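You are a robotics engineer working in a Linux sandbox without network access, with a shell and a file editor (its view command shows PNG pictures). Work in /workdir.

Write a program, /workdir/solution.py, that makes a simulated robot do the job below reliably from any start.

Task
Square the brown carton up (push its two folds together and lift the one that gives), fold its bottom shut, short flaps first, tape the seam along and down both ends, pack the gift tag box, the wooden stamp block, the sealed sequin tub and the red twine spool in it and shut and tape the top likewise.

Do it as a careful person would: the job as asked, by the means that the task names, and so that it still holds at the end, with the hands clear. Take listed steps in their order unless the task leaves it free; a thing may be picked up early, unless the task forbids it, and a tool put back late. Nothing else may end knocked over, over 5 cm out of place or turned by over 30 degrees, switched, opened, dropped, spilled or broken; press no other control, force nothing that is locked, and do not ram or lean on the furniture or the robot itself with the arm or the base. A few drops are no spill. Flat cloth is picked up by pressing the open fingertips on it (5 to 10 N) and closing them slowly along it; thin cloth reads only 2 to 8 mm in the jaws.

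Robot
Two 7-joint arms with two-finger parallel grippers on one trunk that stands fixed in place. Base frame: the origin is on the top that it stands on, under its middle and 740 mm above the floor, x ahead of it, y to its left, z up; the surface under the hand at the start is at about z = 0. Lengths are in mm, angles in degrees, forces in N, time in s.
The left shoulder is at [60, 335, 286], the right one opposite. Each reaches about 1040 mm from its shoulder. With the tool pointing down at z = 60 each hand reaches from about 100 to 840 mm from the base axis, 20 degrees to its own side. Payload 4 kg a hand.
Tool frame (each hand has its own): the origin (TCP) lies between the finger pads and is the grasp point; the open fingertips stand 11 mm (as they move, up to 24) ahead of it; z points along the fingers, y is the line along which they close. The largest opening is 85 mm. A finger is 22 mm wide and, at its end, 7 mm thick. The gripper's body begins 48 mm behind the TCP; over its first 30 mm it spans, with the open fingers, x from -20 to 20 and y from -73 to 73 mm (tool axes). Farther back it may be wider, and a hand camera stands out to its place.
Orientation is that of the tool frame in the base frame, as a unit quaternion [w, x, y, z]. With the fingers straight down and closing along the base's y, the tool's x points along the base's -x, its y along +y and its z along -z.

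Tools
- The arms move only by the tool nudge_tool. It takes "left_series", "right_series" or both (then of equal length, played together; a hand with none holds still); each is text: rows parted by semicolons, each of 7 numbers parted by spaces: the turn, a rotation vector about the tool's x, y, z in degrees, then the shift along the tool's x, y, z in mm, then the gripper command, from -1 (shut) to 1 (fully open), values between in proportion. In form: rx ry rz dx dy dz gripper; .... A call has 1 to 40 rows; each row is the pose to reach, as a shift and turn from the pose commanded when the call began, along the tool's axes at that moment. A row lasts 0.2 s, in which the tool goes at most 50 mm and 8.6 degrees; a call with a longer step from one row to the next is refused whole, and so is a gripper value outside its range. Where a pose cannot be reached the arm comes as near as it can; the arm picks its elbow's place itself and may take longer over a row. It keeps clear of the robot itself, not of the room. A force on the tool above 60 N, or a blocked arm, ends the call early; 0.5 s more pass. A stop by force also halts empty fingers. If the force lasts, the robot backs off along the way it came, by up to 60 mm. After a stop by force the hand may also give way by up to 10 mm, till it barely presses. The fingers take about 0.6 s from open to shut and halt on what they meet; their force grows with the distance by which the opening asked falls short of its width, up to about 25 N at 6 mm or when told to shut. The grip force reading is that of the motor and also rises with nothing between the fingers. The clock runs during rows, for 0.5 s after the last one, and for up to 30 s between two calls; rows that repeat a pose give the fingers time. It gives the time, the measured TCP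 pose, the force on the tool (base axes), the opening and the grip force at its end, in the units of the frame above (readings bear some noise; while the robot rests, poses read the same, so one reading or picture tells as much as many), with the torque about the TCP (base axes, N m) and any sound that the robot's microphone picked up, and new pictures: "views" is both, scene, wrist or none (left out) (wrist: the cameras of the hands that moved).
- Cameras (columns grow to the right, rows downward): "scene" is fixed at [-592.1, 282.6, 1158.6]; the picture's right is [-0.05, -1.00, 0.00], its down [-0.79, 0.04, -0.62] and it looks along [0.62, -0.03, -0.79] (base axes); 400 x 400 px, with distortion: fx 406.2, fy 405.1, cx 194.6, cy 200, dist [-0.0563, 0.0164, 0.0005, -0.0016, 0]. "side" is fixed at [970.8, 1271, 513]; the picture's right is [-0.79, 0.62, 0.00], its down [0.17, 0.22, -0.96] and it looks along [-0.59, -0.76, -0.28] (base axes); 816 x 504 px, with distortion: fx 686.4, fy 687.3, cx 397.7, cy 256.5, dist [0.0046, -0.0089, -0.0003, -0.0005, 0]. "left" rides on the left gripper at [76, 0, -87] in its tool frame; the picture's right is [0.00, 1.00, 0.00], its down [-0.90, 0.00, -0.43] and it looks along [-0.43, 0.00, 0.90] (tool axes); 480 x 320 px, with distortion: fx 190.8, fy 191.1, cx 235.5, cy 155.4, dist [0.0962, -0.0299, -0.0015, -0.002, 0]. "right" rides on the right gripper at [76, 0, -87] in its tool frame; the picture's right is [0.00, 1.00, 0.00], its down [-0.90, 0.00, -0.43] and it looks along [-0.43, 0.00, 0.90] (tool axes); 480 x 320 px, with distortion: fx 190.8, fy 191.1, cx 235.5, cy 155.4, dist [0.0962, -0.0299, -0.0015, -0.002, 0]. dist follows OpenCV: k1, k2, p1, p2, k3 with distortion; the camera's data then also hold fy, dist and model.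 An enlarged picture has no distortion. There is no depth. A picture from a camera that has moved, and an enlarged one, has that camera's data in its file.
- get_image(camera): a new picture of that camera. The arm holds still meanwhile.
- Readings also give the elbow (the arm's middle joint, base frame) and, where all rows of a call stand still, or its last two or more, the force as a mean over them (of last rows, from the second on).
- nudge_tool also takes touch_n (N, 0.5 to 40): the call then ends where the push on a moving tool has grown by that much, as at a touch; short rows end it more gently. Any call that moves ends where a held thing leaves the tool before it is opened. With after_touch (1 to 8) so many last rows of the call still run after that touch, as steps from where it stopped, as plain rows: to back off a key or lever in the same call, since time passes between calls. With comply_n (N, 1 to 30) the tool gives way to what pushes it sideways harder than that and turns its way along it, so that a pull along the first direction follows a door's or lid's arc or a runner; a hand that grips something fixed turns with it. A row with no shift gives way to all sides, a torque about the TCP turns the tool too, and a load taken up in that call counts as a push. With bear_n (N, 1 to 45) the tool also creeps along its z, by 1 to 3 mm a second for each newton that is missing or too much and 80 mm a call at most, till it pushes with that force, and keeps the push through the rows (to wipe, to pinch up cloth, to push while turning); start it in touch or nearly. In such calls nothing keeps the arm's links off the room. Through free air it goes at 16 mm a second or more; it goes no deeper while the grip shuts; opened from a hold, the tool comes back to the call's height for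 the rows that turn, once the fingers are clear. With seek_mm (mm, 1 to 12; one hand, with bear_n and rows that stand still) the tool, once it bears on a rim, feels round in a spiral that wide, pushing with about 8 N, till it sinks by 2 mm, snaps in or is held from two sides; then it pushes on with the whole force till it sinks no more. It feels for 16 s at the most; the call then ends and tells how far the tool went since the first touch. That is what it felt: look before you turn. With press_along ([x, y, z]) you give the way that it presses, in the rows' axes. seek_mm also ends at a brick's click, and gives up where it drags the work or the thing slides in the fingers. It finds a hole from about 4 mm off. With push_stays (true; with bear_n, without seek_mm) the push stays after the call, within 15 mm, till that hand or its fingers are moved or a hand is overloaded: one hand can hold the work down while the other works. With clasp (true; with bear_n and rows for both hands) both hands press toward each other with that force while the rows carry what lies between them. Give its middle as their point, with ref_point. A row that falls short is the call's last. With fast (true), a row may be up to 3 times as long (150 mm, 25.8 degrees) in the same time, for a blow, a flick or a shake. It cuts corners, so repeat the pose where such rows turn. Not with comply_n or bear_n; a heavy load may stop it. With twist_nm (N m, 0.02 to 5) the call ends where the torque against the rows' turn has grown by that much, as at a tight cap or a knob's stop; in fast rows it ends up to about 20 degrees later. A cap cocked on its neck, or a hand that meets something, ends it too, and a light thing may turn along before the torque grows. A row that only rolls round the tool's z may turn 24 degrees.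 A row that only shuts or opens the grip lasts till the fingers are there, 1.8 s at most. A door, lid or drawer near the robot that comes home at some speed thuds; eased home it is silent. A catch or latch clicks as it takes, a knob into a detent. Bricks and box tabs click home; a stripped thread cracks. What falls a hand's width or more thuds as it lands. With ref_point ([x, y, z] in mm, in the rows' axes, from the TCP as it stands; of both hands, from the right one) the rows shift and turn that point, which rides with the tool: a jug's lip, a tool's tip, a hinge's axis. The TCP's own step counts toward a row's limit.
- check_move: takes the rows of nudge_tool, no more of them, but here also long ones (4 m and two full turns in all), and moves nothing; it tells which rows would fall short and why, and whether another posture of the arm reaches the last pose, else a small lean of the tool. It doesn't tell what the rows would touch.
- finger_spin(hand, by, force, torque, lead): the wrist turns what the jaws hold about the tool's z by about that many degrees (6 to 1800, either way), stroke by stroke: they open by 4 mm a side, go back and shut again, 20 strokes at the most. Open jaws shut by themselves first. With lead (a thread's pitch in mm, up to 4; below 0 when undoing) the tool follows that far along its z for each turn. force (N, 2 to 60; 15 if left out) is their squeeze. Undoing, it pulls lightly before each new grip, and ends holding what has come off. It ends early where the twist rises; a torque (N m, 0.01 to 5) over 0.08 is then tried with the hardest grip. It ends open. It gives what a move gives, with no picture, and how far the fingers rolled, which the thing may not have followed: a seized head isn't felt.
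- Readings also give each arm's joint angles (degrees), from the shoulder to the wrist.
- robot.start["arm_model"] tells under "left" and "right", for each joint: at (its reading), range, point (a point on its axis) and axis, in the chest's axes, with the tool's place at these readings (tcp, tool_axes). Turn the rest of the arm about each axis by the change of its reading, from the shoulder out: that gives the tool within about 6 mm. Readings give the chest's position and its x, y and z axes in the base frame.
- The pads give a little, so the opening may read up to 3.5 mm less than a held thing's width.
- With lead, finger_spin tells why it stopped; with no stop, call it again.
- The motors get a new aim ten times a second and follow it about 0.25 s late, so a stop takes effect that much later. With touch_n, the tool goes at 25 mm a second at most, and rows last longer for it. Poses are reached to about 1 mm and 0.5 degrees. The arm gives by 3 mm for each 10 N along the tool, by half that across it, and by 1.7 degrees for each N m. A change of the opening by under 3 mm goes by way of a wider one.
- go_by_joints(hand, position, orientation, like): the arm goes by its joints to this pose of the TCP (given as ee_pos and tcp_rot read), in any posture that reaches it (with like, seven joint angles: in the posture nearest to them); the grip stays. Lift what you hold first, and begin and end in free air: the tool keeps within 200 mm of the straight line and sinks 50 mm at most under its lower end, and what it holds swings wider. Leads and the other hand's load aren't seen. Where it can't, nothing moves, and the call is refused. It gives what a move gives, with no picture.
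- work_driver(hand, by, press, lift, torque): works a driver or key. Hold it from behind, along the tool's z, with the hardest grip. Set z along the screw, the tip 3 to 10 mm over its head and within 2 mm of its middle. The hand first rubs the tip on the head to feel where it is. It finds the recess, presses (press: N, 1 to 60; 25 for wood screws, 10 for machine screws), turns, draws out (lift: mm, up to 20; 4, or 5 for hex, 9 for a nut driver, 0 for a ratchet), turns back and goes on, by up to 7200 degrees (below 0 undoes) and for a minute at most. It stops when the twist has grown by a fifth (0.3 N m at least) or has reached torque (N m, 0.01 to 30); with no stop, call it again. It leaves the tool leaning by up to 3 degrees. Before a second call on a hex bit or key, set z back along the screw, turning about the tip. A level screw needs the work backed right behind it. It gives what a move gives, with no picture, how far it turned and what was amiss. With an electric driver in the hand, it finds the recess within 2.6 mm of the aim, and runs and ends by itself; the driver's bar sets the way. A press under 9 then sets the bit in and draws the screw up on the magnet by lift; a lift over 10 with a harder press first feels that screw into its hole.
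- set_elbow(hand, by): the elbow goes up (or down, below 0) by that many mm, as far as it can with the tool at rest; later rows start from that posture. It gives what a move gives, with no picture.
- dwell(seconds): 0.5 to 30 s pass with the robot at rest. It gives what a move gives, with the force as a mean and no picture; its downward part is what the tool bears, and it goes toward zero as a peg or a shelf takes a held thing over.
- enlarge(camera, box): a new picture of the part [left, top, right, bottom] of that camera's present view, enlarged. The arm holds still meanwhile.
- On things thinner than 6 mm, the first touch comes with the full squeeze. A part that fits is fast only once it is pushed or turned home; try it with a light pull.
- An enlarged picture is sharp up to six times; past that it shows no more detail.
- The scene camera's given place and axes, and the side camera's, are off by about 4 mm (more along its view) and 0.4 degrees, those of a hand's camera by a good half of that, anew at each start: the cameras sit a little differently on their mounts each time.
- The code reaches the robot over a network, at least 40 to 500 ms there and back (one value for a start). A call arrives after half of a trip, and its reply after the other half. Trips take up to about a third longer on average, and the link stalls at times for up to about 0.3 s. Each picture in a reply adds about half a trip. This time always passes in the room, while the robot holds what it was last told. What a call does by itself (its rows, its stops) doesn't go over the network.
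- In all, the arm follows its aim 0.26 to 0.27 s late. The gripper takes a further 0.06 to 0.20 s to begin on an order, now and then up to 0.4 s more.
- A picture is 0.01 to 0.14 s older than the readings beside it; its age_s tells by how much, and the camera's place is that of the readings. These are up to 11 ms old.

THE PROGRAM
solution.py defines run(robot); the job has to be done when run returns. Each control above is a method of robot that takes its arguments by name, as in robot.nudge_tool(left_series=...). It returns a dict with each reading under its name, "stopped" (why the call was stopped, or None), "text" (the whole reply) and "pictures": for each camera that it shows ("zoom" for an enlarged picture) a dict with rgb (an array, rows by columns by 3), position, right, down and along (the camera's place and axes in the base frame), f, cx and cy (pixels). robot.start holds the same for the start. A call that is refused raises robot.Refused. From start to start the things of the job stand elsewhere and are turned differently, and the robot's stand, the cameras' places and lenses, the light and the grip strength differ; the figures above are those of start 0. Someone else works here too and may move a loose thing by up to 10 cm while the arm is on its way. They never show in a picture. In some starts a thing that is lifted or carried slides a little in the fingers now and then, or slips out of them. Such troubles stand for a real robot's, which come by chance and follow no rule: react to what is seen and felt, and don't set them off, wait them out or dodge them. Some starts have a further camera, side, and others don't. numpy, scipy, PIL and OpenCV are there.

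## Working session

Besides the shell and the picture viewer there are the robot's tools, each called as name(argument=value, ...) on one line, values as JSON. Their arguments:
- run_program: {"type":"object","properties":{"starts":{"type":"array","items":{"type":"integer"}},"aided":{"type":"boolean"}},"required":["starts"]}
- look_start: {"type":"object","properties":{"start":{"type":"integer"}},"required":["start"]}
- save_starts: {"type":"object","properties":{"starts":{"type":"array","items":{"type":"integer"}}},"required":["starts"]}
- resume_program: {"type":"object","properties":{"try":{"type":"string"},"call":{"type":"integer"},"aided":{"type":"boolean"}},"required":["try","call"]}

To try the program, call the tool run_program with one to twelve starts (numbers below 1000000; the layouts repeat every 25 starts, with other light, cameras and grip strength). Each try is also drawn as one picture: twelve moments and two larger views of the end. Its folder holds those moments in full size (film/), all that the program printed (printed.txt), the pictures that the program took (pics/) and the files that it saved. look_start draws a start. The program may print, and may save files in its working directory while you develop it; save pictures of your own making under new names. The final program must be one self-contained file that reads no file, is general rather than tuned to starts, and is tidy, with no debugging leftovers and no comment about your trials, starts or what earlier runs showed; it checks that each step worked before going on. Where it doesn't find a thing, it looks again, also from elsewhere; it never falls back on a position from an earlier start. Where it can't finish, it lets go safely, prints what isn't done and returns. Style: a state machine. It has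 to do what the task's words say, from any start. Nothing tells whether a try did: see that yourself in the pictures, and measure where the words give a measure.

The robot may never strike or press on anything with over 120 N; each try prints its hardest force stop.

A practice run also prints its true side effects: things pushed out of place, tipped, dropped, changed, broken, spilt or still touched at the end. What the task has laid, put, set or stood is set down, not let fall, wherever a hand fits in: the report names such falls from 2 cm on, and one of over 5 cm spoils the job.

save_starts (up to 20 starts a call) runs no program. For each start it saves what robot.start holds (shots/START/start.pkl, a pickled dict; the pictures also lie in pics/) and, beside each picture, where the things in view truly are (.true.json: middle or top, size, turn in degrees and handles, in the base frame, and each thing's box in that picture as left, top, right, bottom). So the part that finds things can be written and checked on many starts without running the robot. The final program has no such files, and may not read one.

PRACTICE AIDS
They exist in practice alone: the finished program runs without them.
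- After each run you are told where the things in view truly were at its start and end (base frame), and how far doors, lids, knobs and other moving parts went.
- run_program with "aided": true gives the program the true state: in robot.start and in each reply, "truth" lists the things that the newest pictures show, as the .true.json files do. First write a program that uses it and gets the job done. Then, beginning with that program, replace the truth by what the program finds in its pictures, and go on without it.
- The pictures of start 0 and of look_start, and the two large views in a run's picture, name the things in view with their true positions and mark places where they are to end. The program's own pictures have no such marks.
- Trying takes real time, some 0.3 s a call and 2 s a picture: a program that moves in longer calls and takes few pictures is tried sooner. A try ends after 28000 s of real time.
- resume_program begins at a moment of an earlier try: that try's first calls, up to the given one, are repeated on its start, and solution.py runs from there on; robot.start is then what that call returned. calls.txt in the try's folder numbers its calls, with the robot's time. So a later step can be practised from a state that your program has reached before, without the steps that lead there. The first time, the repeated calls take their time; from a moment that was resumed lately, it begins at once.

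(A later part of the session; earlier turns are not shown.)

```bash
cd /workdir && wc -l src/*.py && ls runs | tail -15 && cat src/d_things.py
```

```text
   210 src/a_geom.py
   216 src/b_arm.py
   262 src/c_rig.py
   133 src/d_things.py
   392 src/e_vision.py
   226 src/f_moves.py
  1017 src/g_job.py
  2456 total
077_start121
078_start121
079_start121
080_start125
080_start127
080_start128
080_start129
080_start130
080_start131
080_start132
080_start133
080_start136
080_start142
080_start143
080_start148
# ---------------------------------------------------------------------------------------------- the things
# Bench, leaflet and carton share one convention: x runs along the bench toward the left arm, y toward its front.

BENCH = (-1280, 0), (-780, 0)           # from the left end of its front edge
BENCH_PARTS = (-250, -200), (-640, -220), (-1020, -90), (-250, -520), (-1020, -480)
LEAFLET, LEAFLET_SLOPE = ((-210, 210), (-96, 96)), 60
TRAY = (-100, 100), (-140, 140)
TRAY_RIM, TRAY_FLOOR = 10, 4
FLAT = (-260, 110), (-125.5, 125.5)     # from the middle of the wall that stays on the bench
LONG_WALL, SHORT_WALL, FLAP = 220, 150, 75
HALF_LENGTH, HALF_WIDTH = 112, 77       # from the carton's middle to the hinges of its flaps
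SHORT_HINGE, LONG_HINGE, LID = 48, 52, 52   # heights over the middle of the walls
OPEN_END = 127
# For each way that the carton stands: the height of its walls' middle, and how far it reaches in y and z.
STANCES = {'tube': (78, (-OPEN_END, OPEN_END), 158), 'bottom up': (OPEN_END, (-79, 79), 2 * OPEN_END),
           'on its side': (78, (-LID, OPEN_END), 158), 'upright': (LID, (-79, 79), LID + OPEN_END)}
SHUTTING = {'bottom up': 'bottom', 'upright': 'top'}
FLAP_RESTS = (0, 81), (0, 81), (0, 53, 90), (0, 53, 90)     # as made, folded and sprung back, taped down
STANDING = (-HALF_LENGTH - 3, HALF_LENGTH + 3), (-HALF_WIDTH - 2, HALF_WIDTH + 2)
FLOOR, CEILING = 8, 103                 # of the room in the upright carton

# The tape gun's frame: the origin is in the handle, x points to the nose and z up when it lies flat.
GUN, GUN_ROLLING = ((-55, 252), (-47, 82)), ((-62, 255), (-80, 80))
ROLLER, ROLLER_RADIUS = vec(238, -33, 0), 11
GUN_PARTS = {'handle': box((-58, 69), (-9, 12), (-14, 14)), 'roll': drum(128, 28, 53, -24, 24),
             'hub': drum(128, 28, 37, 26), 'under hub': drum(128, 28, 37, -26), 'knob': drum(128, 28, 12, 30),
             'roller': drum(*ROLLER[:2], ROLLER_RADIUS, -24, 24),
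             'plate': np.c_[[54, 54, 158, 238, 231, 158], [-14, 40, 40, -28, -38, -25], [-29] * 6]}
GUN_BALLS = vec([-40, 0, 0, 20], [-10, 0, 0, 20], [190, -10, 0, 35], [235, -28, 0, 32],
                *[[133 + 26 * cos(angle), 27 + 26 * sin(angle), 0, 33] for angle in range(0, 360, 72)])
HANDLE = 21, 32                         # its width and its height
GUN_WEIGHT = 4.3
# How the gun lies: rolled about its handle, its nose raised, and so far off the bench. It can rest in five ways.
GUN_LIES = LIES_FLAT, _, _, _, ON_NOSE = (0, 0, 0), (90, 7, 0), (180, 4, 0), (-90, 22, 0), (-90, -48, 0)
# For each side that it may be held from: how it is set down so that it can be taken up from its top side next.
GUN_TURNED = LIES_FLAT, (30, -6, 0), ON_NOSE, ON_NOSE


def gun_frame(gun, lie):
    """The gun's origin and axes when it lies at that spot in that way."""
    rolled, raised, off = lie
    turn = rot(Y, -raised) @ rot(X, rolled)
    return gun.at(z=off - min((part @ turn[2]).min() for part in GUN_PARTS.values())), gun.axes @ turn


def side_up(lie):
    """Which of the gun's sides is up; 0 is its top side."""
    return round(lie[0] / 90) % 4


def gun_hold(side, lean=50):
    """The hand's pose on the handle from that side, in the gun's frame. At lean 50 the handle rests on the palm."""
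    turn = rot(X, -90 * side)
    return turn @ vec(30, 0, (2, 8, 5, 2)[side]), turn @ leaning(-X, lean, camera=X)


GUN_GRIP = gun_hold(0)


def gun_in_hand(hold):
    """Balls that wrap the gun, in the frame of a hand that has this pose on it."""
    return np.c_[(GUN_BALLS[:, :3] - hold[0]) @ hold[1], GUN_BALLS[:, 3]]


class Item:
    """A thing to pack: its size and looks, its place along the carton and what it stands on there, and how it is held.

    The hand leans by `lean` toward the carton's middle and grips at `hold`: so far along its length and so high.
    """

    def __init__(self, name, size, colour, round_, place, support, lean, hold):
        self.name, self.size, self.colour, self.round = name, size, colour, round_
        self.place, self.support, self.lean, self.hold = place, support, lean, vec(hold[0], 0, hold[1])
        self.symmetry = 180 if size[0] != size[1] else 0 if round_ else 90

    def toppled(self):
        """The same thing on its side."""
        length, width, height = self.size
        return Item(self.name, (length, height, width), self.colour, self.round, self.place, self.support, self.lean,
                    (self.hold[0], width - 10))

    def grip(self, spot, base):
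        """The pose of the hand that holds it when it stands at that spot and height."""
        return spot.place(self.hold) + UP * base, leaning(spot.x, self.lean)

    def in_hand(self):
        """Balls that wrap it, in the frame of the hand that holds it."""
        length, width, height = self.size
        centres = vec(*[(x, 0, height / 2) for x in ((width - length) / 2, (length - width) / 2)]) - self.hold
        return np.c_[centres @ leaning(vec(1, 0, 0), self.lean), [36, 36]]


ITEMS = [Item('gift tag box', (110, 54, 32), 'teal', False, 50, 0, 15, (15, 31)),
         Item('wooden stamp block', (52, 52, 24), 'wood', False, 58, 32, 15, (0, 25)),
         Item('sealed sequin tub', (44, 44, 50), 'pink', True, -82, 0, 21, (0, 38)),
         Item('red twine spool', (45, 45, 60), 'red', True, -32, 0, 10, (0, 44))]

STEPS = {'square': 'squaring the carton up', 'bottom': 'shutting and taping its bottom',
         **{item.name: f'packing the {item.name}' for item in ITEMS},
         'top': 'shutting and taping its top', 'tidy': 'putting the tape gun and the tray back'}


def room_solids(bench):
    (end, _), (back, _) = BENCH
    return [bench.block((end, 1000), (back, 0), (-200, 0), 'bench'),
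            bench.block((end - 500, 1000), (back - 500, back), (-800, 2000), 'wall'),
            bench.block((end - 500, end + 5), (back, 2000), (-800, 2000), 'wall'),
            bench.block((end, 50), (back, back + 250), (730, 1100), 'shelf')]


def leaflet_solids(leaflet):
    foot, top = leaflet.at(y=96), leaflet.at(y=96 - 306 * cos(LEAFLET_SLOPE), z=306 * sin(LEAFLET_SLOPE))
    board = Block((foot + top) / 2, vec(210, 4, norm(top - foot) / 2), axes(top - foot, leaflet.x), 'leaflet')
    return [board, leaflet.block((-135, 135), (-96, 26), (0, 120), 'leaflet'),
            leaflet.block(*LEAFLET, (0, 3), 'leaflet')]


def carton_solids(carton, stance):
    _, ys, top = STANCES[stance]
    return [carton.block((-HALF_LENGTH - 3, HALF_LENGTH + 3), ys, (0, top), 'carton')]


def item_solids(item, spot):
    length, width, height = item.size
    return [spot.block((-length / 2, length / 2), (-width / 2, width / 2), (0, TRAY_FLOOR + height), item.name)]


def gun_solids(gun, lie):
    origin, frame = gun_frame(gun, lie)
    centres, radii = origin + GUN_BALLS[:, :3] @ frame.T, GUN_BALLS[:, 3]
    return [Balls(centres[:2], radii[:2], 'handle'), Balls(centres[2:], radii[2:], 'gun')]
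```

```bash
cd /workdir && cat src/f_moves.py
```

```text
# ---------------------------------------------------------------------------------------------- poses for each step

STATION = Spot((314, 280), 45)          # where both arms reach all sides of the carton
HANDOVER = Spot((170, -180), -90)       # where both arms can take the tape gun
EASY_REACH = 520
FOLD_PAST = 135                         # card springs back, so each crease is folded further than it is to stay
SHORT_FLAP_PAST = {'bottom up': 138, 'upright': 117}
BITE = 7                                # how far the hands press in on the folds
SPIN = 156                              # the hands' spin that rolls the carton by about a quarter turn
ROLL_HEIGHT = 168
ROLL_DRIFT = vec(0, -8, -12)            # how far the carton moves off the fingertips while it rolls on them
TAIL = 48                               # how far the tape goes down each end wall
# Postures of the left arm from which the whole stroke of the tape gun can be made.
STROKE_POSTURES = vec([-1, -72, -50, 125, -28, 66, -164], [-10, -80, -40, 125, -37, 74, -150],
                      [-20, -88, -30, 125, -43, 85, -138])
STROKE_ELBOW = 606                      # the height of its elbow that leads on from the middle of the stroke


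def view_from(target, distance, side, lean=0):
    """The pose from which the hand's camera looks down on target, past the open fingers, from that side."""
    orientation = leaning(heading(side), lean)
    camera = target + distance * (UP * cos(lean + 14) + heading(side) * sin(lean + 14))
    return camera - orientation @ HAND_CAMERA, orientation, OPEN


def grip_pose(spot, point, turn, opening):
    """The fingertips straight down at a point of a thing that is slid along the bench."""
    return fingertips_at(spot.at(*point), leaning(heading(spot.yaw + turn), 0), opening)


def fold_poses(flat, opened, tipped, slid, bite=0.0):
    """Both hands at the folds of a carton that is opened, tipped up on its middle crease and slid by so much."""
    crease = flat.at(slid - LONG_WALL / 2, z=2)
    left = crease + LONG_WALL * (flat.x * cos(tipped) + UP * sin(tipped))
    right = crease + SHORT_WALL * (-flat.x * cos(opened - tipped) + UP * sin(opened - tipped))
    poses = []
    for fold, out, lean in ((left, flat.x, np.interp(opened, [45, 120], [0, 30])), (right, -flat.x, tipped * .4)):
        orientation = leaning(out, lean, camera=flat.x)
        across = out * cos(lean) - UP * sin(lean)
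        overlap = np.interp(fold[2], [2, 12, 110], [-22 * sin(lean), 0, 8])
        poses.append(fingertips_at(fold + across * 11 - out * bite + orientation[:, 2] * overlap, orientation, 42))
    return poses


def clasp_pose(carton, side, height, spin, gap):
    """One hand's fingertips on the middle of its end wall, the hand spun about its own axis."""
    orientation = leaning(carton.x * side, 35) @ rot(UP, -side * spin)
    return fingertips_at(carton.at(side * (HALF_LENGTH + 1 + gap), z=height), orientation, normal=carton.x * side)


def on_flap(hinge, inward, angle, radius):
    """A point on the outside of a flap that is folded in by that angle, and the flap's normal."""
    normal = UP * sin(angle) - inward * cos(angle)
    return hinge + radius * (inward * sin(angle) + UP * cos(angle)) + 2 * normal, normal


def flap_pose(hinge, inward, angle, radius, orientation):
    point, normal = on_flap(hinge, inward, angle, radius)
    return fingertips_at(point, orientation, normal=normal)


def short_flap_poses(carton, middle, side, spin, last):
    """One hand folding the short flap at its own end past level, as it springs back."""
    hinge, out = carton.at(side * HALF_LENGTH, 0, middle + SHORT_HINGE), carton.x * side
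    orientation = leaning(out, 30) @ rot(UP, spin)
    return [flap_pose(hinge, -out, angle, 52, orientation) for angle in sweep(-22, last)]


def astride_pose(carton, middle, height):
    """The left hand's open fingertips over the ends of both short flaps, leaving room for the back flap."""
    return fingertips_at(carton.at(0, 33, middle + SHORT_HINGE + height), leaning(-carton.y, 8, camera=carton.y), OPEN)


def long_flap_poses(carton, middle, side, x, orientation, first, last):
    """One hand folding the front (side 1) or the back (side -1) long flap."""
    hinge = carton.at(x, side * HALF_WIDTH, middle + LONG_HINGE)
    return [flap_pose(hinge, -side * carton.y, angle, 54, orientation) for angle in sweep(first, last)]


def edge_poses(carton, middle, side, x, orientation, first, last):
    """The ends of the shut fingers on a long flap's edge, drawing it along. Their push keeps the carton in place."""
    hinge = carton.at(x, side * HALF_WIDTH, middle + LONG_HINGE)
    return [fingertips_at(hinge + FLAP * (UP * cos(angle) - side * carton.y * sin(angle)), orientation)
            for angle in sweep(first, last, 4)]


def seam_pose(carton, height, opening):
    """The right hand's fingertips either side of the seam, near the end that the tape gun comes to last."""
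    orientation = leaning(heading(carton.yaw - 110), 20, camera=heading(carton.yaw - 150))
    return fingertips_at(carton.at(48, 0, height + 5.5), orientation, opening)


def aside_pose(carton, height, lean, turn):
    """The right hand's fingertips on the back flap, out of the tape gun's way, its camera turned from the back."""
    orientation = leaning(-carton.y, lean, camera=heading(carton.yaw - 90 - turn))
    return fingertips_at(carton.at(48, -56, height), orientation, normal=UP)


def gun_lifts(gun, lie, hold):
    """Ways up from the bench for the hand with the gun: straight, or first out from under what stands over it."""
    grip = placed(gun_frame(gun, lie), hold)
    return [[shifted(grip, gun.axes @ by) for by in ((0, 0, 0), (0, 0, 15), (*out, 25), (*out, 160))]
            for out in ((0, 0), (0, -30), (-50, 0), (-30, -50), (0, 30))]


def roller_pose(carton, x, z, lean, tilt, hold):
    """The hand's pose with the gun's roller there over the seam, its handle leaning forward and tilted back."""
    gun = rot(carton.x, tilt) @ axes(carton.y, -UP * cos(lean) - carton.x * sin(lean))
    return placed((carton.at(x, 0, z) - gun @ ROLLER, gun), hold)


def stroke_poses(carton, lid, tilt, hold):
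    """The first half of the tape gun's stroke: up the near end wall and along the seam."""
    wall, top = HALF_LENGTH + ROLLER_RADIUS, lid + ROLLER_RADIUS
    points = ((-wall - 30, lid, -30), (-wall, lid - TAIL, -30), (-wall, top, -24), (-104, top, -19), (-85, top, -15),
              (-65, top, -10), (0, top, 0))
    return [roller_pose(carton, *point, tilt, hold) for point in points]


def packing_poses(carton, item, place):
    """The hand's way with an item: over the carton, down its middle, over that place along it and down on it."""
    bottom = FLOOR + item.support
    stops = (.6, OPEN_END + LID + 30), (.6, 80), (1, bottom + 20), (1, bottom)
    return [item.grip(carton.moved(place * share, turn=180 * (place > 0)), base) for share, base in stops]


def leaflet_grips(leaflet):
    """Ways to pinch the leaflet's board, at its top edge or at a side edge."""
    slope = UP * sin(LEAFLET_SLOPE) - leaflet.y * cos(LEAFLET_SLOPE)
    edges = (0, 300, 0), (180, 300, -40), (-180, 300, 30), (204, 170, 80), (204, 230, 85), (-204, 170, -80)
    return [(leaflet.at(x, LEAFLET[1][1]) + slope * up, axes(-slope * cos(turn) - leaflet.x * sin(turn), across))
            for x, up, turn in edges for across in np.outer((1, -1), leaflet.x * cos(turn) - slope * sin(turn))]


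def leaflet_place(home):
    """Where the leaflet is to stand: at home, or eased back by the finger's width or two that the carton needs."""
    def gap(spot):
        return apart(STATION.outline(*STANDING), spot.outline(*LEAFLET))

    spots = [Spot(home.centre - STATION.y * back, home.yaw + turn)
             for back in range(0, 31, 3) for turn in range(-12, 13, 2)]
    return home if gap(home) > 5 else max(spots, key=lambda spot: min(gap(spot), 22) - .4 * abs(spot.yaw - home.yaw)
                                          - .2 * norm(spot.centre - home.centre))


class Floor:
    """Finds room on the bench, and ways along it, for the things that are slid about."""

    def __init__(self, bench, leaflet, bases):
        self.bench, self.leaflet = bench, leaflet.outline(*LEAFLET)
        self.left_base = bases[0]
        self.posts = [disc(centre, 52) for centre in (*bases, vec(0, 0))]

    def room(self, outline, others=(), overhang=0):
        """The gap that an outline keeps to the leaflet, the robot's feet, the bench's edges and the others."""
        inside = self.bench.local(np.c_[outline, np.zeros(len(outline))])[:, :2]
        edges = min(overhang - inside.max(), (inside - [BENCH[0][0], BENCH[1][0]]).min())
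        if edges < -20:
            return edges
        return min(edges, *[apart(outline, other) for other in (self.leaflet, *self.posts, *others)])

    def flat_place(self):
        """Where the flat carton has room to open."""
        def worth(spot):
            away = .03 * norm(spot.centre - STATION.centre) + .3 * abs(spot.yaw - STATION.yaw)
            return min(self.room(spot.outline(*FLAT), overhang=30), 14) - away

        return max((STATION.moved(x, y, turn) for x in (0, 20, *range(120, 211, 15)) for y in range(0, 101, 4)
                    for turn in (0, 4, -4, 8, -8)), key=worth)

    def nearest_free(self, shape, home, others):
        """The place nearest to home that keeps clear of the others and within reach of the left arm."""
        def cost(spot):
            stretch = max(0, norm(spot.centre - self.left_base) - EASY_REACH)
            return norm(spot.centre - home.centre) + 2.5 * abs(spot.yaw - home.yaw) + stretch

        shifts = range(-440, 441, 20)
        spots = [Spot(home.centre + self.bench.x * x + self.bench.y * y, home.yaw + turn)
                 for x in shifts for y in shifts for turn in (0, 15, -15, 30, -30, 45, -45)]
        enough, best = min(10, self.room(home.outline(*shape), overhang=25)), (-math.inf, None)
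        for spot in sorted(spots, key=cost):
            room = self.room(spot.outline(*shape), others, overhang=25)
            if room >= enough:
                return spot
            if room > best[0] + 2:
                best = room, spot
        return best[1]

    def clearings(self, shape, home, others):
        """A spread of places on the bench that keep clear of the others, the nearest to home first."""
        spots, kept = [self.bench.moved(x, y, turn) for x in range(-1240, 0, 40) for y in range(-740, 0, 40)
                       for turn in range(0, 360, 30)], []
        for spot in sorted(spots, key=lambda spot: norm(spot.centre - home.centre)):
            if self.room(spot.outline(*shape), others, -30) > 12 and not any(spot.near(old, 70, 10) for old in kept):
                kept.append(spot)
                if len(kept) == 60:
                    break
        return kept

    def way(self, shape, start, goal, others):
        """Places that lead smoothly from start to goal, past the leaflet and the others."""
        others = [self.leaflet, *others]
        needs = [min(14, *[apart(end.outline(*shape), other) for end in (start, goal)]) for other in others]
        aside, count = heading(bearing(goal.centre - start.centre) + 90), int(norm(goal.centre - start.centre) / 50) + 2
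        costs, ways, last = np.zeros(1), [[start]], start.outline(*shape)[None]
        for share in np.arange(1, count + 1) / count:
            straight = start.toward(goal, share)
            spots = [goal] if share == 1 else [Spot(straight.centre + aside * by, straight.yaw + turn)
                                               for by in range(-150, 151, 10) for turn in range(-30, 31, 10)]
            outlines = np.array([spot.outline(*shape) for spot in spots])
            lack = [sum(max(0, need - apart(outline, other)) for other, need in zip(others, needs))
                    for outline in outlines]
            totals = costs + ((outlines[:, None] - last) ** 2).sum((2, 3)) / 2000
            ways = [ways[before] + [spot] for before, spot in zip(totals.argmin(1), spots)]
            costs, last = totals.min(1) + lack, outlines
        return ways[0]

    def parking(self, tray, flat):
        """Where the tray is out of the way of all that is done with the carton."""
        flat_place = self.flat_place()
        core = (FLAT[0][0] + 15, FLAT[0][1]), (FLAT[1][0] + 15, FLAT[1][1] - 15)
        camera = np.clip(flat_place.local(STATION.at(280))[0], 190, 225)
        work = [hull(np.r_[flat.outline(*core), flat_place.outline(*core)]), flat_place.outline(*FLAT),
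                flat_place.outline((0, 150), (-130, 130)), flat_place.outline((0, camera), (-30, 30)),
                STATION.outline((-150, 150), (-90, 140))]
        return self.nearest_free(TRAY, tray, work)
```

```bash
cd /workdir && sed -n 1,430p src/g_job.py
```

```text
# ---------------------------------------------------------------------------------------------- skills

class Worker:
    """What is known of the things on the bench, and the looks and moves that the states are made of."""

    def __init__(self, robot):
        self.rig = Rig(robot)
        self.left, self.right = self.rig.left, self.rig.right
        self.bench = self.leaflet = self.leaflet_goal = self.carton = self.tray = self.tray_home = None
        self.gun = self.gun_home = self.gun_rest = self.hold = self.lost = None
        self.lie, self.side, self.handled, self.clearings = LIES_FLAT, 0, False, None
        self.goods, self.items = {item.name: item for item in ITEMS}, {}     # how each stands, and where
        self.stance, self.opened, self.flaps = 'flat', 0.0, (0, 0, 0, 0)

    @property
    def floor(self):
        return Floor(self.bench, self.leaflet, [self.left.chain.base, self.right.chain.base])

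    def furnish(self):
        """Tells the planner where things were last seen. Till the leaflet is found, the hands keep high."""
        scenery = self.rig.scenery = {}
        self.rig.bench = self.bench
        if self.bench:
            scenery['room'] = room_solids(self.bench)
        if self.leaflet:
            scenery['leaflet'] = leaflet_solids(self.leaflet)
        else:
            scenery['unseen'] = [Spot((0, 0), 0).block((150, 900), (-900, 900), (0, 260), 'unseen')]
        if self.carton and self.stance in STANCES:
            scenery['carton'] = carton_solids(self.carton, self.stance)
        if self.gun:
            scenery['gun'] = gun_solids(self.gun, self.lie)
        for name, spot in self.items.items():
            scenery[name] = item_solids(self.goods[name], spot)

    # ------------------------------------------------------------------ looking

    def look(self, what, views, find):
        """Looks for a thing, view after view. A view is a hand, what it aims at and a choice of poses for it."""
        rig = self.rig
        for hand, target, poses in views:
            number = rig.best(hand, [[pose] for pose in poses], enough=30, least=5, ignoring=('other arm',))
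            if number is None:
                continue
            position, orientation, _ = pose = poses[number]
            try:
                self.reach(hand, [pose], sight=Rod(target, position + orientation @ HAND_CAMERA, 70, 'sight'))
            except NoWay:
                continue
            sight = rig.sight(hand)
            self.mind_leaflet(sight)
            found = find(sight)
            if found:
                return found
        raise Trouble(f'cannot find the {what}')

    def views_of(self, target, distance, hand=None, side=None, lean=0):
        """Views down on target, the nearer free hand's first; then from other sides and from farther off."""
        hands = [hand] if hand else [hand for hand in (self.left, self.right) if hand.load is None]
        hands.sort(key=lambda hand: norm(hand.chain.base - target))
        views = []
        for (turn, more), hand in itertools.product(((0, 0), (90, 70), (-90, 130)), hands):
            first, home = bearing(hand.pose[1][:, 0]) if side is None else side, bearing(hand.chain.base - target)
            turns = (0, 180, 25, -25, 155, -155) if lean else (0, 45, -45, 90, -90, 135, -135, 180)
            poses = [view_from(target, distance + more, first + turn / (3 if lean else 1) + by, lean) for by in turns]
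            poses += [view_from(target, distance + more, home + turn / 3, far) for far in (15, 30)]
            views.append((hand, target, poses))
        return views

    def views_round(self, first):
        """Views of all the bench, beginning with the part nearest to that spot."""
        places = sorted((self.bench.at(*part) for part in BENCH_PARTS), key=lambda place: norm(place - first.centre))
        return [view for number, place in enumerate(places) for view in self.views_of(place, 390)[:1 if number else 4]]

    def mind_leaflet(self, sight):
        """Notes where the leaflet is, if the picture shows that it is no longer where it was."""
        if self.leaflet and Match(sight, leaflet_model, self.leaflet).share < .3:
            found = find_leaflet(sight, self.leaflet)
            if found and not found.spot.near(self.leaflet, 15, 4):
                self.leaflet = found.spot
                self.furnish()

    def look_at_leaflet(self):
        views = self.views_of(self.leaflet.at(y=60, z=100), 400, side=self.bench.yaw + 90)
        self.leaflet = self.look('leaflet', views, lambda sight: find_leaflet(sight, self.leaflet, 160)).spot
        self.furnish()

    def look_at_sleeve(self, angles=(0,)):
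        """Sees where the carton lies, and by how much it is opened, which only a slanting view tells."""
        if any(angles):
            views = self.views_of(self.carton.at(-20, z=78), 400, side=self.carton.yaw, lean=22)
        else:
            views = self.views_of(self.carton.at(-60), 400)
        found = self.look('carton', views, lambda sight: find_sleeve(sight, self.carton, angles=angles))
        self.carton, self.opened = found.spot, found.shape[0]
        return self.carton

    def look_at_carton(self, other_stance=None):
        """Sees where the squared carton is and how its flaps stand, or that it is in the other stance."""
        def find(sight):
            finds = [(find_carton(sight, self.carton, stance, flaps), stance) for stance, flaps in chances]
            return max((find for find in finds if find[0]), key=lambda find: find[0].share, default=None)

        chances = [(self.stance, [min(rests, key=lambda rest: abs(rest - angle))
                                  for angle, rests in zip(self.flaps, FLAP_RESTS)])]
        if other_stance:
            chances.append(other_stance)
        views = self.views_of(self.carton.at(z=STANCES[self.stance][2]), 310)
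        found, self.stance = self.look('carton', views, find)
        self.carton, self.flaps = found.spot, tuple(found.shape)
        self.furnish()
        return self.carton

    def look_at_tray(self, wanted):
        """Sees where the tray is, and those of the wanted things that are on it or beside it."""
        def find(sight):
            found = find_tray(sight, self.tray) or find_tray(sight)
            for item in wanted if found else ():
                seen = find_item(sight, item, found.spot, 170)
                if seen:
                    self.items[item.name] = seen.spot
            return found

        views = self.views_of(self.tray.centre, 400) if self.tray else []
        self.tray = self.look('tray', views + self.views_round(self.bench), find).spot
        self.furnish()
        return self.tray

    def look_for_gun(self, views):
        """Sees where the tape gun is and how it lies."""
        guess, self.gun = None if side_up(self.lie) else self.gun, None
        found = self.look('tape gun', views, lambda sight: find_gun(sight, guess, self.handled))
        self.gun, self.lie, self.clearings = found.spot, tuple(found.shape) or LIES_FLAT, None
        self.furnish()

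    def look_at_gun(self, hand):
        grip, middle = (*placed(gun_frame(self.gun, LIES_FLAT), GUN_GRIP), OPEN), self.gun.at(100)
        views = [(hand, middle, [shifted(grip, UP * height - self.gun.x * back) for back in (30, 70, 110)])
                 for height in (190, 270)]
        self.look_for_gun(views * (not side_up(self.lie)) + self.views_of(middle, 400))

    # ------------------------------------------------------------------ small moves

    def rest(self, hand, later=(), rather=()):
        """Takes the hand to where it hangs high, clear of the later solids and rather far from the others as well."""
        rig, chain, shape, obstacles = self.rig, hand.chain, hand.shape(), self.rig.obstacles(hand)
        q = hand.q + rig.rng.normal(size=(8000, 7)) * rig.rng.uniform(0, 50, (8000, 1))
        worth = np.full(len(q), -math.inf)
        positions, orientations, _, _ = chain.forward(q)
        hanging = (abs(positions[:, 2] - 400) < 110) & (orientations[:, 2, 2] < -.75)
        fit = hanging & hand.usual(q) & (chain.slack(q) > 12)
        if hand.load is not None:
            fit &= self.bench.local(positions)[:, :2].max(1) < -80
        for some in np.array_split(np.flatnonzero(fit), 20):
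            gaps = chain.gaps(q[some], shape, [*rather, *later, *obstacles]).min(2)
            room, berth = gaps[len(rather):].min(0), gaps[:len(rather) + len(later)].min(0, initial=160)
            ways = np.linspace(hand.q, q[some], 6)[1:-1]
            barred = np.min([chain.clearance(way, shape, obstacles) for way in ways], 0, initial=0)
            gains = np.minimum(room, 50) + barred + .25 * berth - .15 * norm(q[some] - hand.q, axis=1)
            worth[some] = np.where(room > 10, gains, -math.inf)
        best = worth.argmax()
        if worth[best] > -math.inf:
            rig.travel(hand, [(positions[best], orientations[best])], like=q[best])
        return worth[best] > -math.inf

    def reach(self, hand, poses, ignoring=(), sight=None, **options):
        """Takes the hand to the first of the poses, with the other arm out of their way and out of its sight."""
        rig, chain, other = self.rig, hand.chain, self.rig.other(hand)
        alone, together = (rig.rate(hand, poses, (*ignoring, *more), **options) for more in (['other arm'], []))

        def make_room():
            return any(self.rest(other, [chain.swept(chain.through(q, poses), hand.shape())] + [sight] * bool(sight),
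                                 [chain.swept(np.linspace(hand.q, q, 12), hand.shape())]) for q, _ in alone[:12:3])

        cramped = alone and (not together or together[0][1] < min(alone[0][1] - 2, 35))
        if cramped or sight and other.chain.gaps(other.q, other.shape(), [sight])[0].min() < 0:
            make_room()
        try:
            rig.travel(hand, poses, ignoring=ignoring, **options)
        except NoWay:
            if not make_room():
                raise
            rig.travel(hand, poses, ignoring=ignoring, **options)

    def reach_both(self, paths, ignoring=()):
        """Takes both hands to the first of their poses, in postures from which they can follow the rest together."""
        left, right = self.rig.pair(paths, ignoring)
        self.reach(self.left, paths[self.left][:1], ignoring, like=left)
        self.rig.travel(self.right, paths[self.right][:1], ignoring=(*ignoring, 'other arm'), like=right)

    def rise(self, hand, by):
        self.rig.go(hand, shifted(hand.pose, UP * by))

    def back_off(self, hand):
        """Lets go of what the fingers only pinch, and lifts the hand clear of all things."""
        rig = self.rig
        if hand.load is None and hand.width > hand.opening + 1.5:
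            rig.grip(hand, min(hand.width + 14, OPEN))
        solids = [solid for solid in sum(rig.scenery.values(), []) if solid.name != 'unseen']
        height = next((by for by in range(0, 300, 20) if hand.pose[0][2] + by > 110
                       and hand_room(shifted(hand.pose, UP * by), hand.width, solids) > 25), 100)
        ways = [[hand.pose, shifted(hand.pose, UP * height - hand.pose[1][:, 2] * back)] for back in (0, 40)]
        things = 'carton', 'handle', 'gun', 'leaflet', 'unseen', *self.items
        number = rig.best(hand, ways, enough=5, like=hand.q, ignoring=things)
        if height and number is not None:
            rig.go(hand, ways[number][1], touch_n=15)

    def feel_bench(self, hand, pose):
        """Lowers the fingertips to the bench under the pose, and leaves them just over it."""
        self.rig.go(hand, shifted(pose, UP * 8))
        if not self.rig.go(hand, shifted(pose, UP * -14), touch_n=2):
            raise Trouble('the fingertips do not meet the bench')
        self.rig.go(hand, shifted(hand.measured, UP * 1.5))

    def press(self, hand, direction, force, stiffness):
        """Shifts the hand along direction till it pushes with about that force. Gives the shift."""
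        total = 0.0
        for _ in range(6):
            missing = force + hand.force @ direction
            if abs(missing) < .2 * force:
                return total
            step = np.clip(missing / stiffness, -6, 6)
            pose = shifted(hand.pose, direction * step)
            self.rig.go(hand, pose, pose, pose, mm=3)
            total += step
        if -hand.force @ direction < .5 * force:
            raise Trouble(f'the {hand.name} hand meets nothing to press on')
        return total

    def hold_down(self, hand, force):
        """Leaves the hand pressing down with that force while the other one works."""
        self.rig.go(hand, *[hand.pose] * 8, bear_n=force, press_along=(-UP @ hand.pose[1]).tolist(), push_stays=True)
        if hand.force[2] < .6 * force:
            raise Trouble(f'the {hand.name} hand has no hold on the carton')

    def draw_flap(self, hand, poses):
        """Bears on a flap's edge at the first of the poses and draws it through the rest."""
        rig = self.rig
        rig.go(hand, shifted(poses[0], UP * 10))
        if not rig.go(hand, shifted(poses[0], UP * -10), touch_n=3):
            raise Trouble('the fingertips miss the edge of the flap')
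        sink = hand.pose[0][2] - poses[0][0][2] - self.press(hand, -UP, 12, 2.5)
        rig.go(hand, *[shifted(pose, UP * sink) for pose in poses], mm=4)

    # ------------------------------------------------------------------ sliding and carrying

    def reach_to_slide(self, hands, way, grips, ignoring):
        """Takes a hand over one of the grips on a thing. Gives it and its poses as far along the way as it can go."""
        for count, hand in itertools.product(range(len(way), 1, -2), hands):
            choices = []
            for grip in grips:
                poses = [grip_pose(spot, *grip) for spot in way[:count]]
                choices.append([shifted(poses[0], UP * 110), *poses, shifted(poses[-1], UP * 110)])
            number = self.rig.best(hand, choices, enough=12, least=4, ignoring=('other arm', *ignoring))
            if number is not None:
                self.reach(hand, choices[number], ignoring=ignoring)
                return hand, choices[number][1:-1]
        raise Trouble('no hand can slide it')

    def drag(self, hands, way, points):
        """Slides the carton along the way, pressing on it at one of the points."""
        rig = self.rig
        grips = [(point, turn, OPEN) for point, turn in itertools.product(points, (0, -45, -90, 45, 180, 135))]
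        hand, poses = self.reach_to_slide(hands, way, grips, ('carton',))
        if not rig.go(hand, shifted(poses[0], UP * -8), touch_n=6) or hand.pose[0][2] > poses[0][0][2] + 22:
            raise Trouble('the fingertips do not meet the carton where it was seen')
        rig.go(hand, *[hand.pose] * 4, bear_n=10)
        sunk = UP * (hand.pose[0][2] - poses[0][0][2])
        rig.go(hand, *[shifted(pose, sunk) for pose in poses[1:]], mm=15, deg=3, bear_n=10)
        self.rise(hand, 110)
        self.carton = way[len(poses) - 1]
        self.furnish()

    def slide_tray(self, goal):
        """Pinches the tray's rim and slides the tray to goal."""
        rig, hand, tray = self.rig, self.left, self.tray
        carton = self.carton.outline(*(FLAT if self.stance == 'flat' else STANDING))
        way = self.floor.way(TRAY, tray, goal, [carton, *self.floor.posts])
        pull = unit(tray.local(goal.centre) + 1e-6)
        half_x, half_y = TRAY[0][1] - 2, TRAY[1][1] - 2
        rim = [(side * half_x, y, 90) for side in (1, -1) for y in np.linspace(-110, 110, 9)]
        rim += [(x, side * half_y, 0) for side in (1, -1) for x in np.linspace(-70, 70, 5)]
        rim.sort(key=lambda point: abs(point[0] * pull[1] - point[1] * pull[0]) - .2 * (point[:2] @ pull[:2]))
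        solids = [solid for name in self.items for solid in rig.scenery[name]]
        grips = [((x, y, TRAY_FLOOR + 2.5), turn + flip, 24) for x, y, turn in rim for flip in (0, 180)]
        grips = [grip for least, most in ((11, math.inf), (3, 11)) for grip in grips
                 if least < hand_room(grip_pose(tray, *grip), 24, solids) <= most]
        _, poses = self.reach_to_slide([hand], way, grips, tuple(self.items))
        goal = way[len(poses) - 1]
        rig.go(hand, shifted(poses[0], UP * 70))
        if rig.go(hand, poses[0], touch_n=8) and hand.pose[0][2] > poses[0][0][2] + 3:
            raise Trouble('the fingers land on something beside the rim')
        rig.grip(hand, SHUT)
        if not 1.2 < hand.width < 9:
            raise Trouble('the rim is not in the fingers')
        rig.go(hand, *[pose[:2] for pose in poses[1:]], mm=12, deg=3)
        rig.grip(hand, 24)
        self.rise(hand, 110)
        self.tray, self.items = goal, {name: goal.along_with(tray, spot) for name, spot in self.items.items()}
        self.furnish()

    def carry_carton(self, stance):
        """Lifts the carton between the fingertips and sets it down at the station, in that stance.

        To roll it by a quarter turn about its length, both hands spin about their own axes.
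        """
        rig, hands, carton = self.rig, (self.left, self.right), self.carton
        spin = SPIN * (stance != self.stance)
        low, down = STANCES[self.stance][0], STANCES[stance][0]
        high = ROLL_HEIGHT if spin else low + 12
        drift = ROLL_DRIFT * bool(spin)
        goal, firsts, paths = STATION.moved(*-drift[:2]), [], {}

        def play(*stops, **options):
            poses = [[clasp_pose(spot, side, height, first + turn, gap) for spot, height, turn, gap in stops]
                     for side, first in zip((1, -1), firsts)]
            return rig.move(dict(zip(hands, poses)), **options)

        def squeeze():
            return (self.left.force - self.right.force) @ carton.x / 2

        way = [(carton, low + 110, 0, 30), (carton, low, 0, 18), (carton, low, 0, 0), (carton, high, 0, 0)]
        way += [(goal, high, turn, 0) for turn in sweep(0, spin * 1.08, 8)]
        way += [(goal, down, spin, 0), (goal, down, spin, 20), (goal, down + 110, spin, 40)]
        for hand, side in zip(hands, (1, -1)):
            starts = (-55, -45, -70, -85, -100) if spin else (0, 45, -45, 90, -90)
            choices = [[clasp_pose(spot, side, height, first + turn, gap) for spot, height, turn, gap in way]
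                       for first in starts]
            paths[hand] = rig.choose(hand, choices, ignoring=('carton', 'other arm'))
            firsts.append(next(first for first, poses in zip(starts, choices) if poses is paths[hand]))
        self.reach_both(paths, ('carton',))
        if play(way[1], touch_n=5):
            raise Trouble('the hands land on the carton')
        gap = -1.0
        for _ in range(5):
            play((carton, low, 0, gap), mm=5)
            if squeeze() > 6.5:
                break
            gap -= min(3.0, (8 - squeeze()) / 2)
        else:
            raise Trouble('the hands find no hold on the carton')
        self.carton = STATION
        play((carton, high, 0, gap), *[(goal, high, turn, gap) for turn in sweep(0, spin, 8)], mm=15)
        for _ in range(2 * bool(spin and squeeze() > 3)):
            tilt = find_tilt(rig.sight(self.left), STATION, high + drift[2], stance)
            print('tilt', tilt, 'spin', spin, 'squeeze', squeeze())  # dev
            if abs(tilt) < 1.5:
                break
            spin = min(spin - tilt * SPIN / 90, SPIN * 1.08)
            play((goal, high, spin, gap))
        if squeeze() > 3:
            high = down - drift[2] - 6
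            play((goal, high + 16, spin, gap), mm=15)
            play((goal, high, spin, gap), mm=4)
        play((goal, high, spin, 20), mm=5)
        play((goal, high + 110, spin, 40))

    # ------------------------------------------------------------------ handling the tape gun

    def work_area(self):
        return [STATION.outline((-170, 170), (-130, 150)), self.tray.outline(*TRAY)]

    def gun_way(self, hand, hold, spot, lie, least):
        """The hand's way up from the gun that lies so at that spot, or None if no way leaves that much room."""
        if norm(spot.centre - hand.chain.base) > 680:
            return None
        ways = gun_lifts(spot, lie, hold)[:1 if least > 0 else None]
        bench = self.bench.block(*BENCH, (-200, -12), 'bench')
        ignoring = ('handle', 'other arm') if spot is self.gun else ('handle', 'gun', 'other arm')
        number = self.rig.best(hand, ways, least, least, ignoring=ignoring, shape=hand_balls(52), later=[bench])
        return None if number is None else ways[number]

    def within_reach(self, hand, spot):
        return bool(self.gun_way(hand, GUN_GRIP, spot, LIES_FLAT, -10))

    def gun_place(self, hand, side, hold):
        """Where the hand is to lay the gun: where it belongs, or else where it is easily taken up again."""
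        goal, lie = self.gun_rest or self.gun_home, GUN_TURNED[side]
        if not side and self.gun_way(hand, hold, goal, lie, -10):
            return goal
        self.clearings = self.clearings or self.floor.clearings(GUN_ROLLING, goal, self.work_area())
        rests, takers = lie if side_up(lie) else LIES_FLAT, (self.left, self.right)
        return next((spot for spot in self.clearings if self.gun_way(hand, hold, spot, lie, 10)
                     and any(self.gun_way(taker, GUN_GRIP, spot, rests, 15) for taker in takers)), None)

    def gun_grasp(self, hands):
        """A hand, a side of the gun and a lean with which it can be taken up and laid down again, or None."""
        upper = side_up(self.lie)
        grasps = [(0, 36), (0, 20)] * bool(upper) + [(upper, lean) for lean in (50, 25, 0)]
        for (side, lean), hand, least in itertools.product(grasps, hands, (10, -10)):
            if self.gun_way(hand, gun_hold(side, lean), self.gun, self.lie, least if side == upper else 10) \
                    and self.gun_place(hand, side, gun_hold(side)):
                return hand, side, lean
        return None

    def lift_gun(self, hand, side=0, lean=50):
        """Takes the gun up. Its weight turns it in the fingers till the handle rests on the palm."""
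        rig, lifts = self.rig, gun_lifts(self.gun, self.lie, gun_hold(side, lean))
        grip = lifts[0][0]
        near = shifted(grip, UP * 50 if side == side_up(self.lie) else grip[1][:, 2] * -50)
        way = [(*shifted(near, UP * 60), 52), near, grip, shifted(grip, UP * 160)]
        self.reach(hand, way, ignoring=('handle', 'gun'))
        if not self.handled and self.gun.near(self.gun_home, 40, 15):
            self.gun_home = self.gun
        self.handled = True
        rig.go(hand, near)
        if rig.go(hand, grip, touch_n=8) and norm(hand.pose[0] - grip[0]) > 6:
            raise Trouble('the fingers land on the tape gun')
        rig.grip(hand, SHUT)
        if abs(hand.width - HANDLE[side % 2]) > 5:
            raise Trouble('the handle is not in the fingers')
        self.side, self.hold, self.gun = side, gun_hold(side), None
        hand.load, hand.weight = gun_in_hand(self.hold), GUN_WEIGHT
        self.furnish()
        rig.go(hand, *rig.choose(hand, lifts, enough=15, least=-30, like=hand.q)[1:], mm=15)
        if side:
            rig.wait(3)
            self.gun_has_slid(hand)

    def gun_has_slid(self, hand):
        """Sees how the gun sits in the fingers, and notes it if that has changed."""
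        hold = find_hold(self.rig.sight(hand), hand.measured, self.side, self.hold)
        if not hold or norm((ROLLER - hold[0]) @ hold[1] - (ROLLER - self.hold[0]) @ self.hold[1]) < 11:
            return False
        hand.load, self.hold = gun_in_hand(hold), hold
        return True

    def lay_gun(self, hand):
        """Lays the gun down: flat, or as near to that as the hand's hold on it allows."""
        rig, lie, spot = self.rig, GUN_TURNED[self.side], self.gun_place(hand, self.side, self.hold)
```

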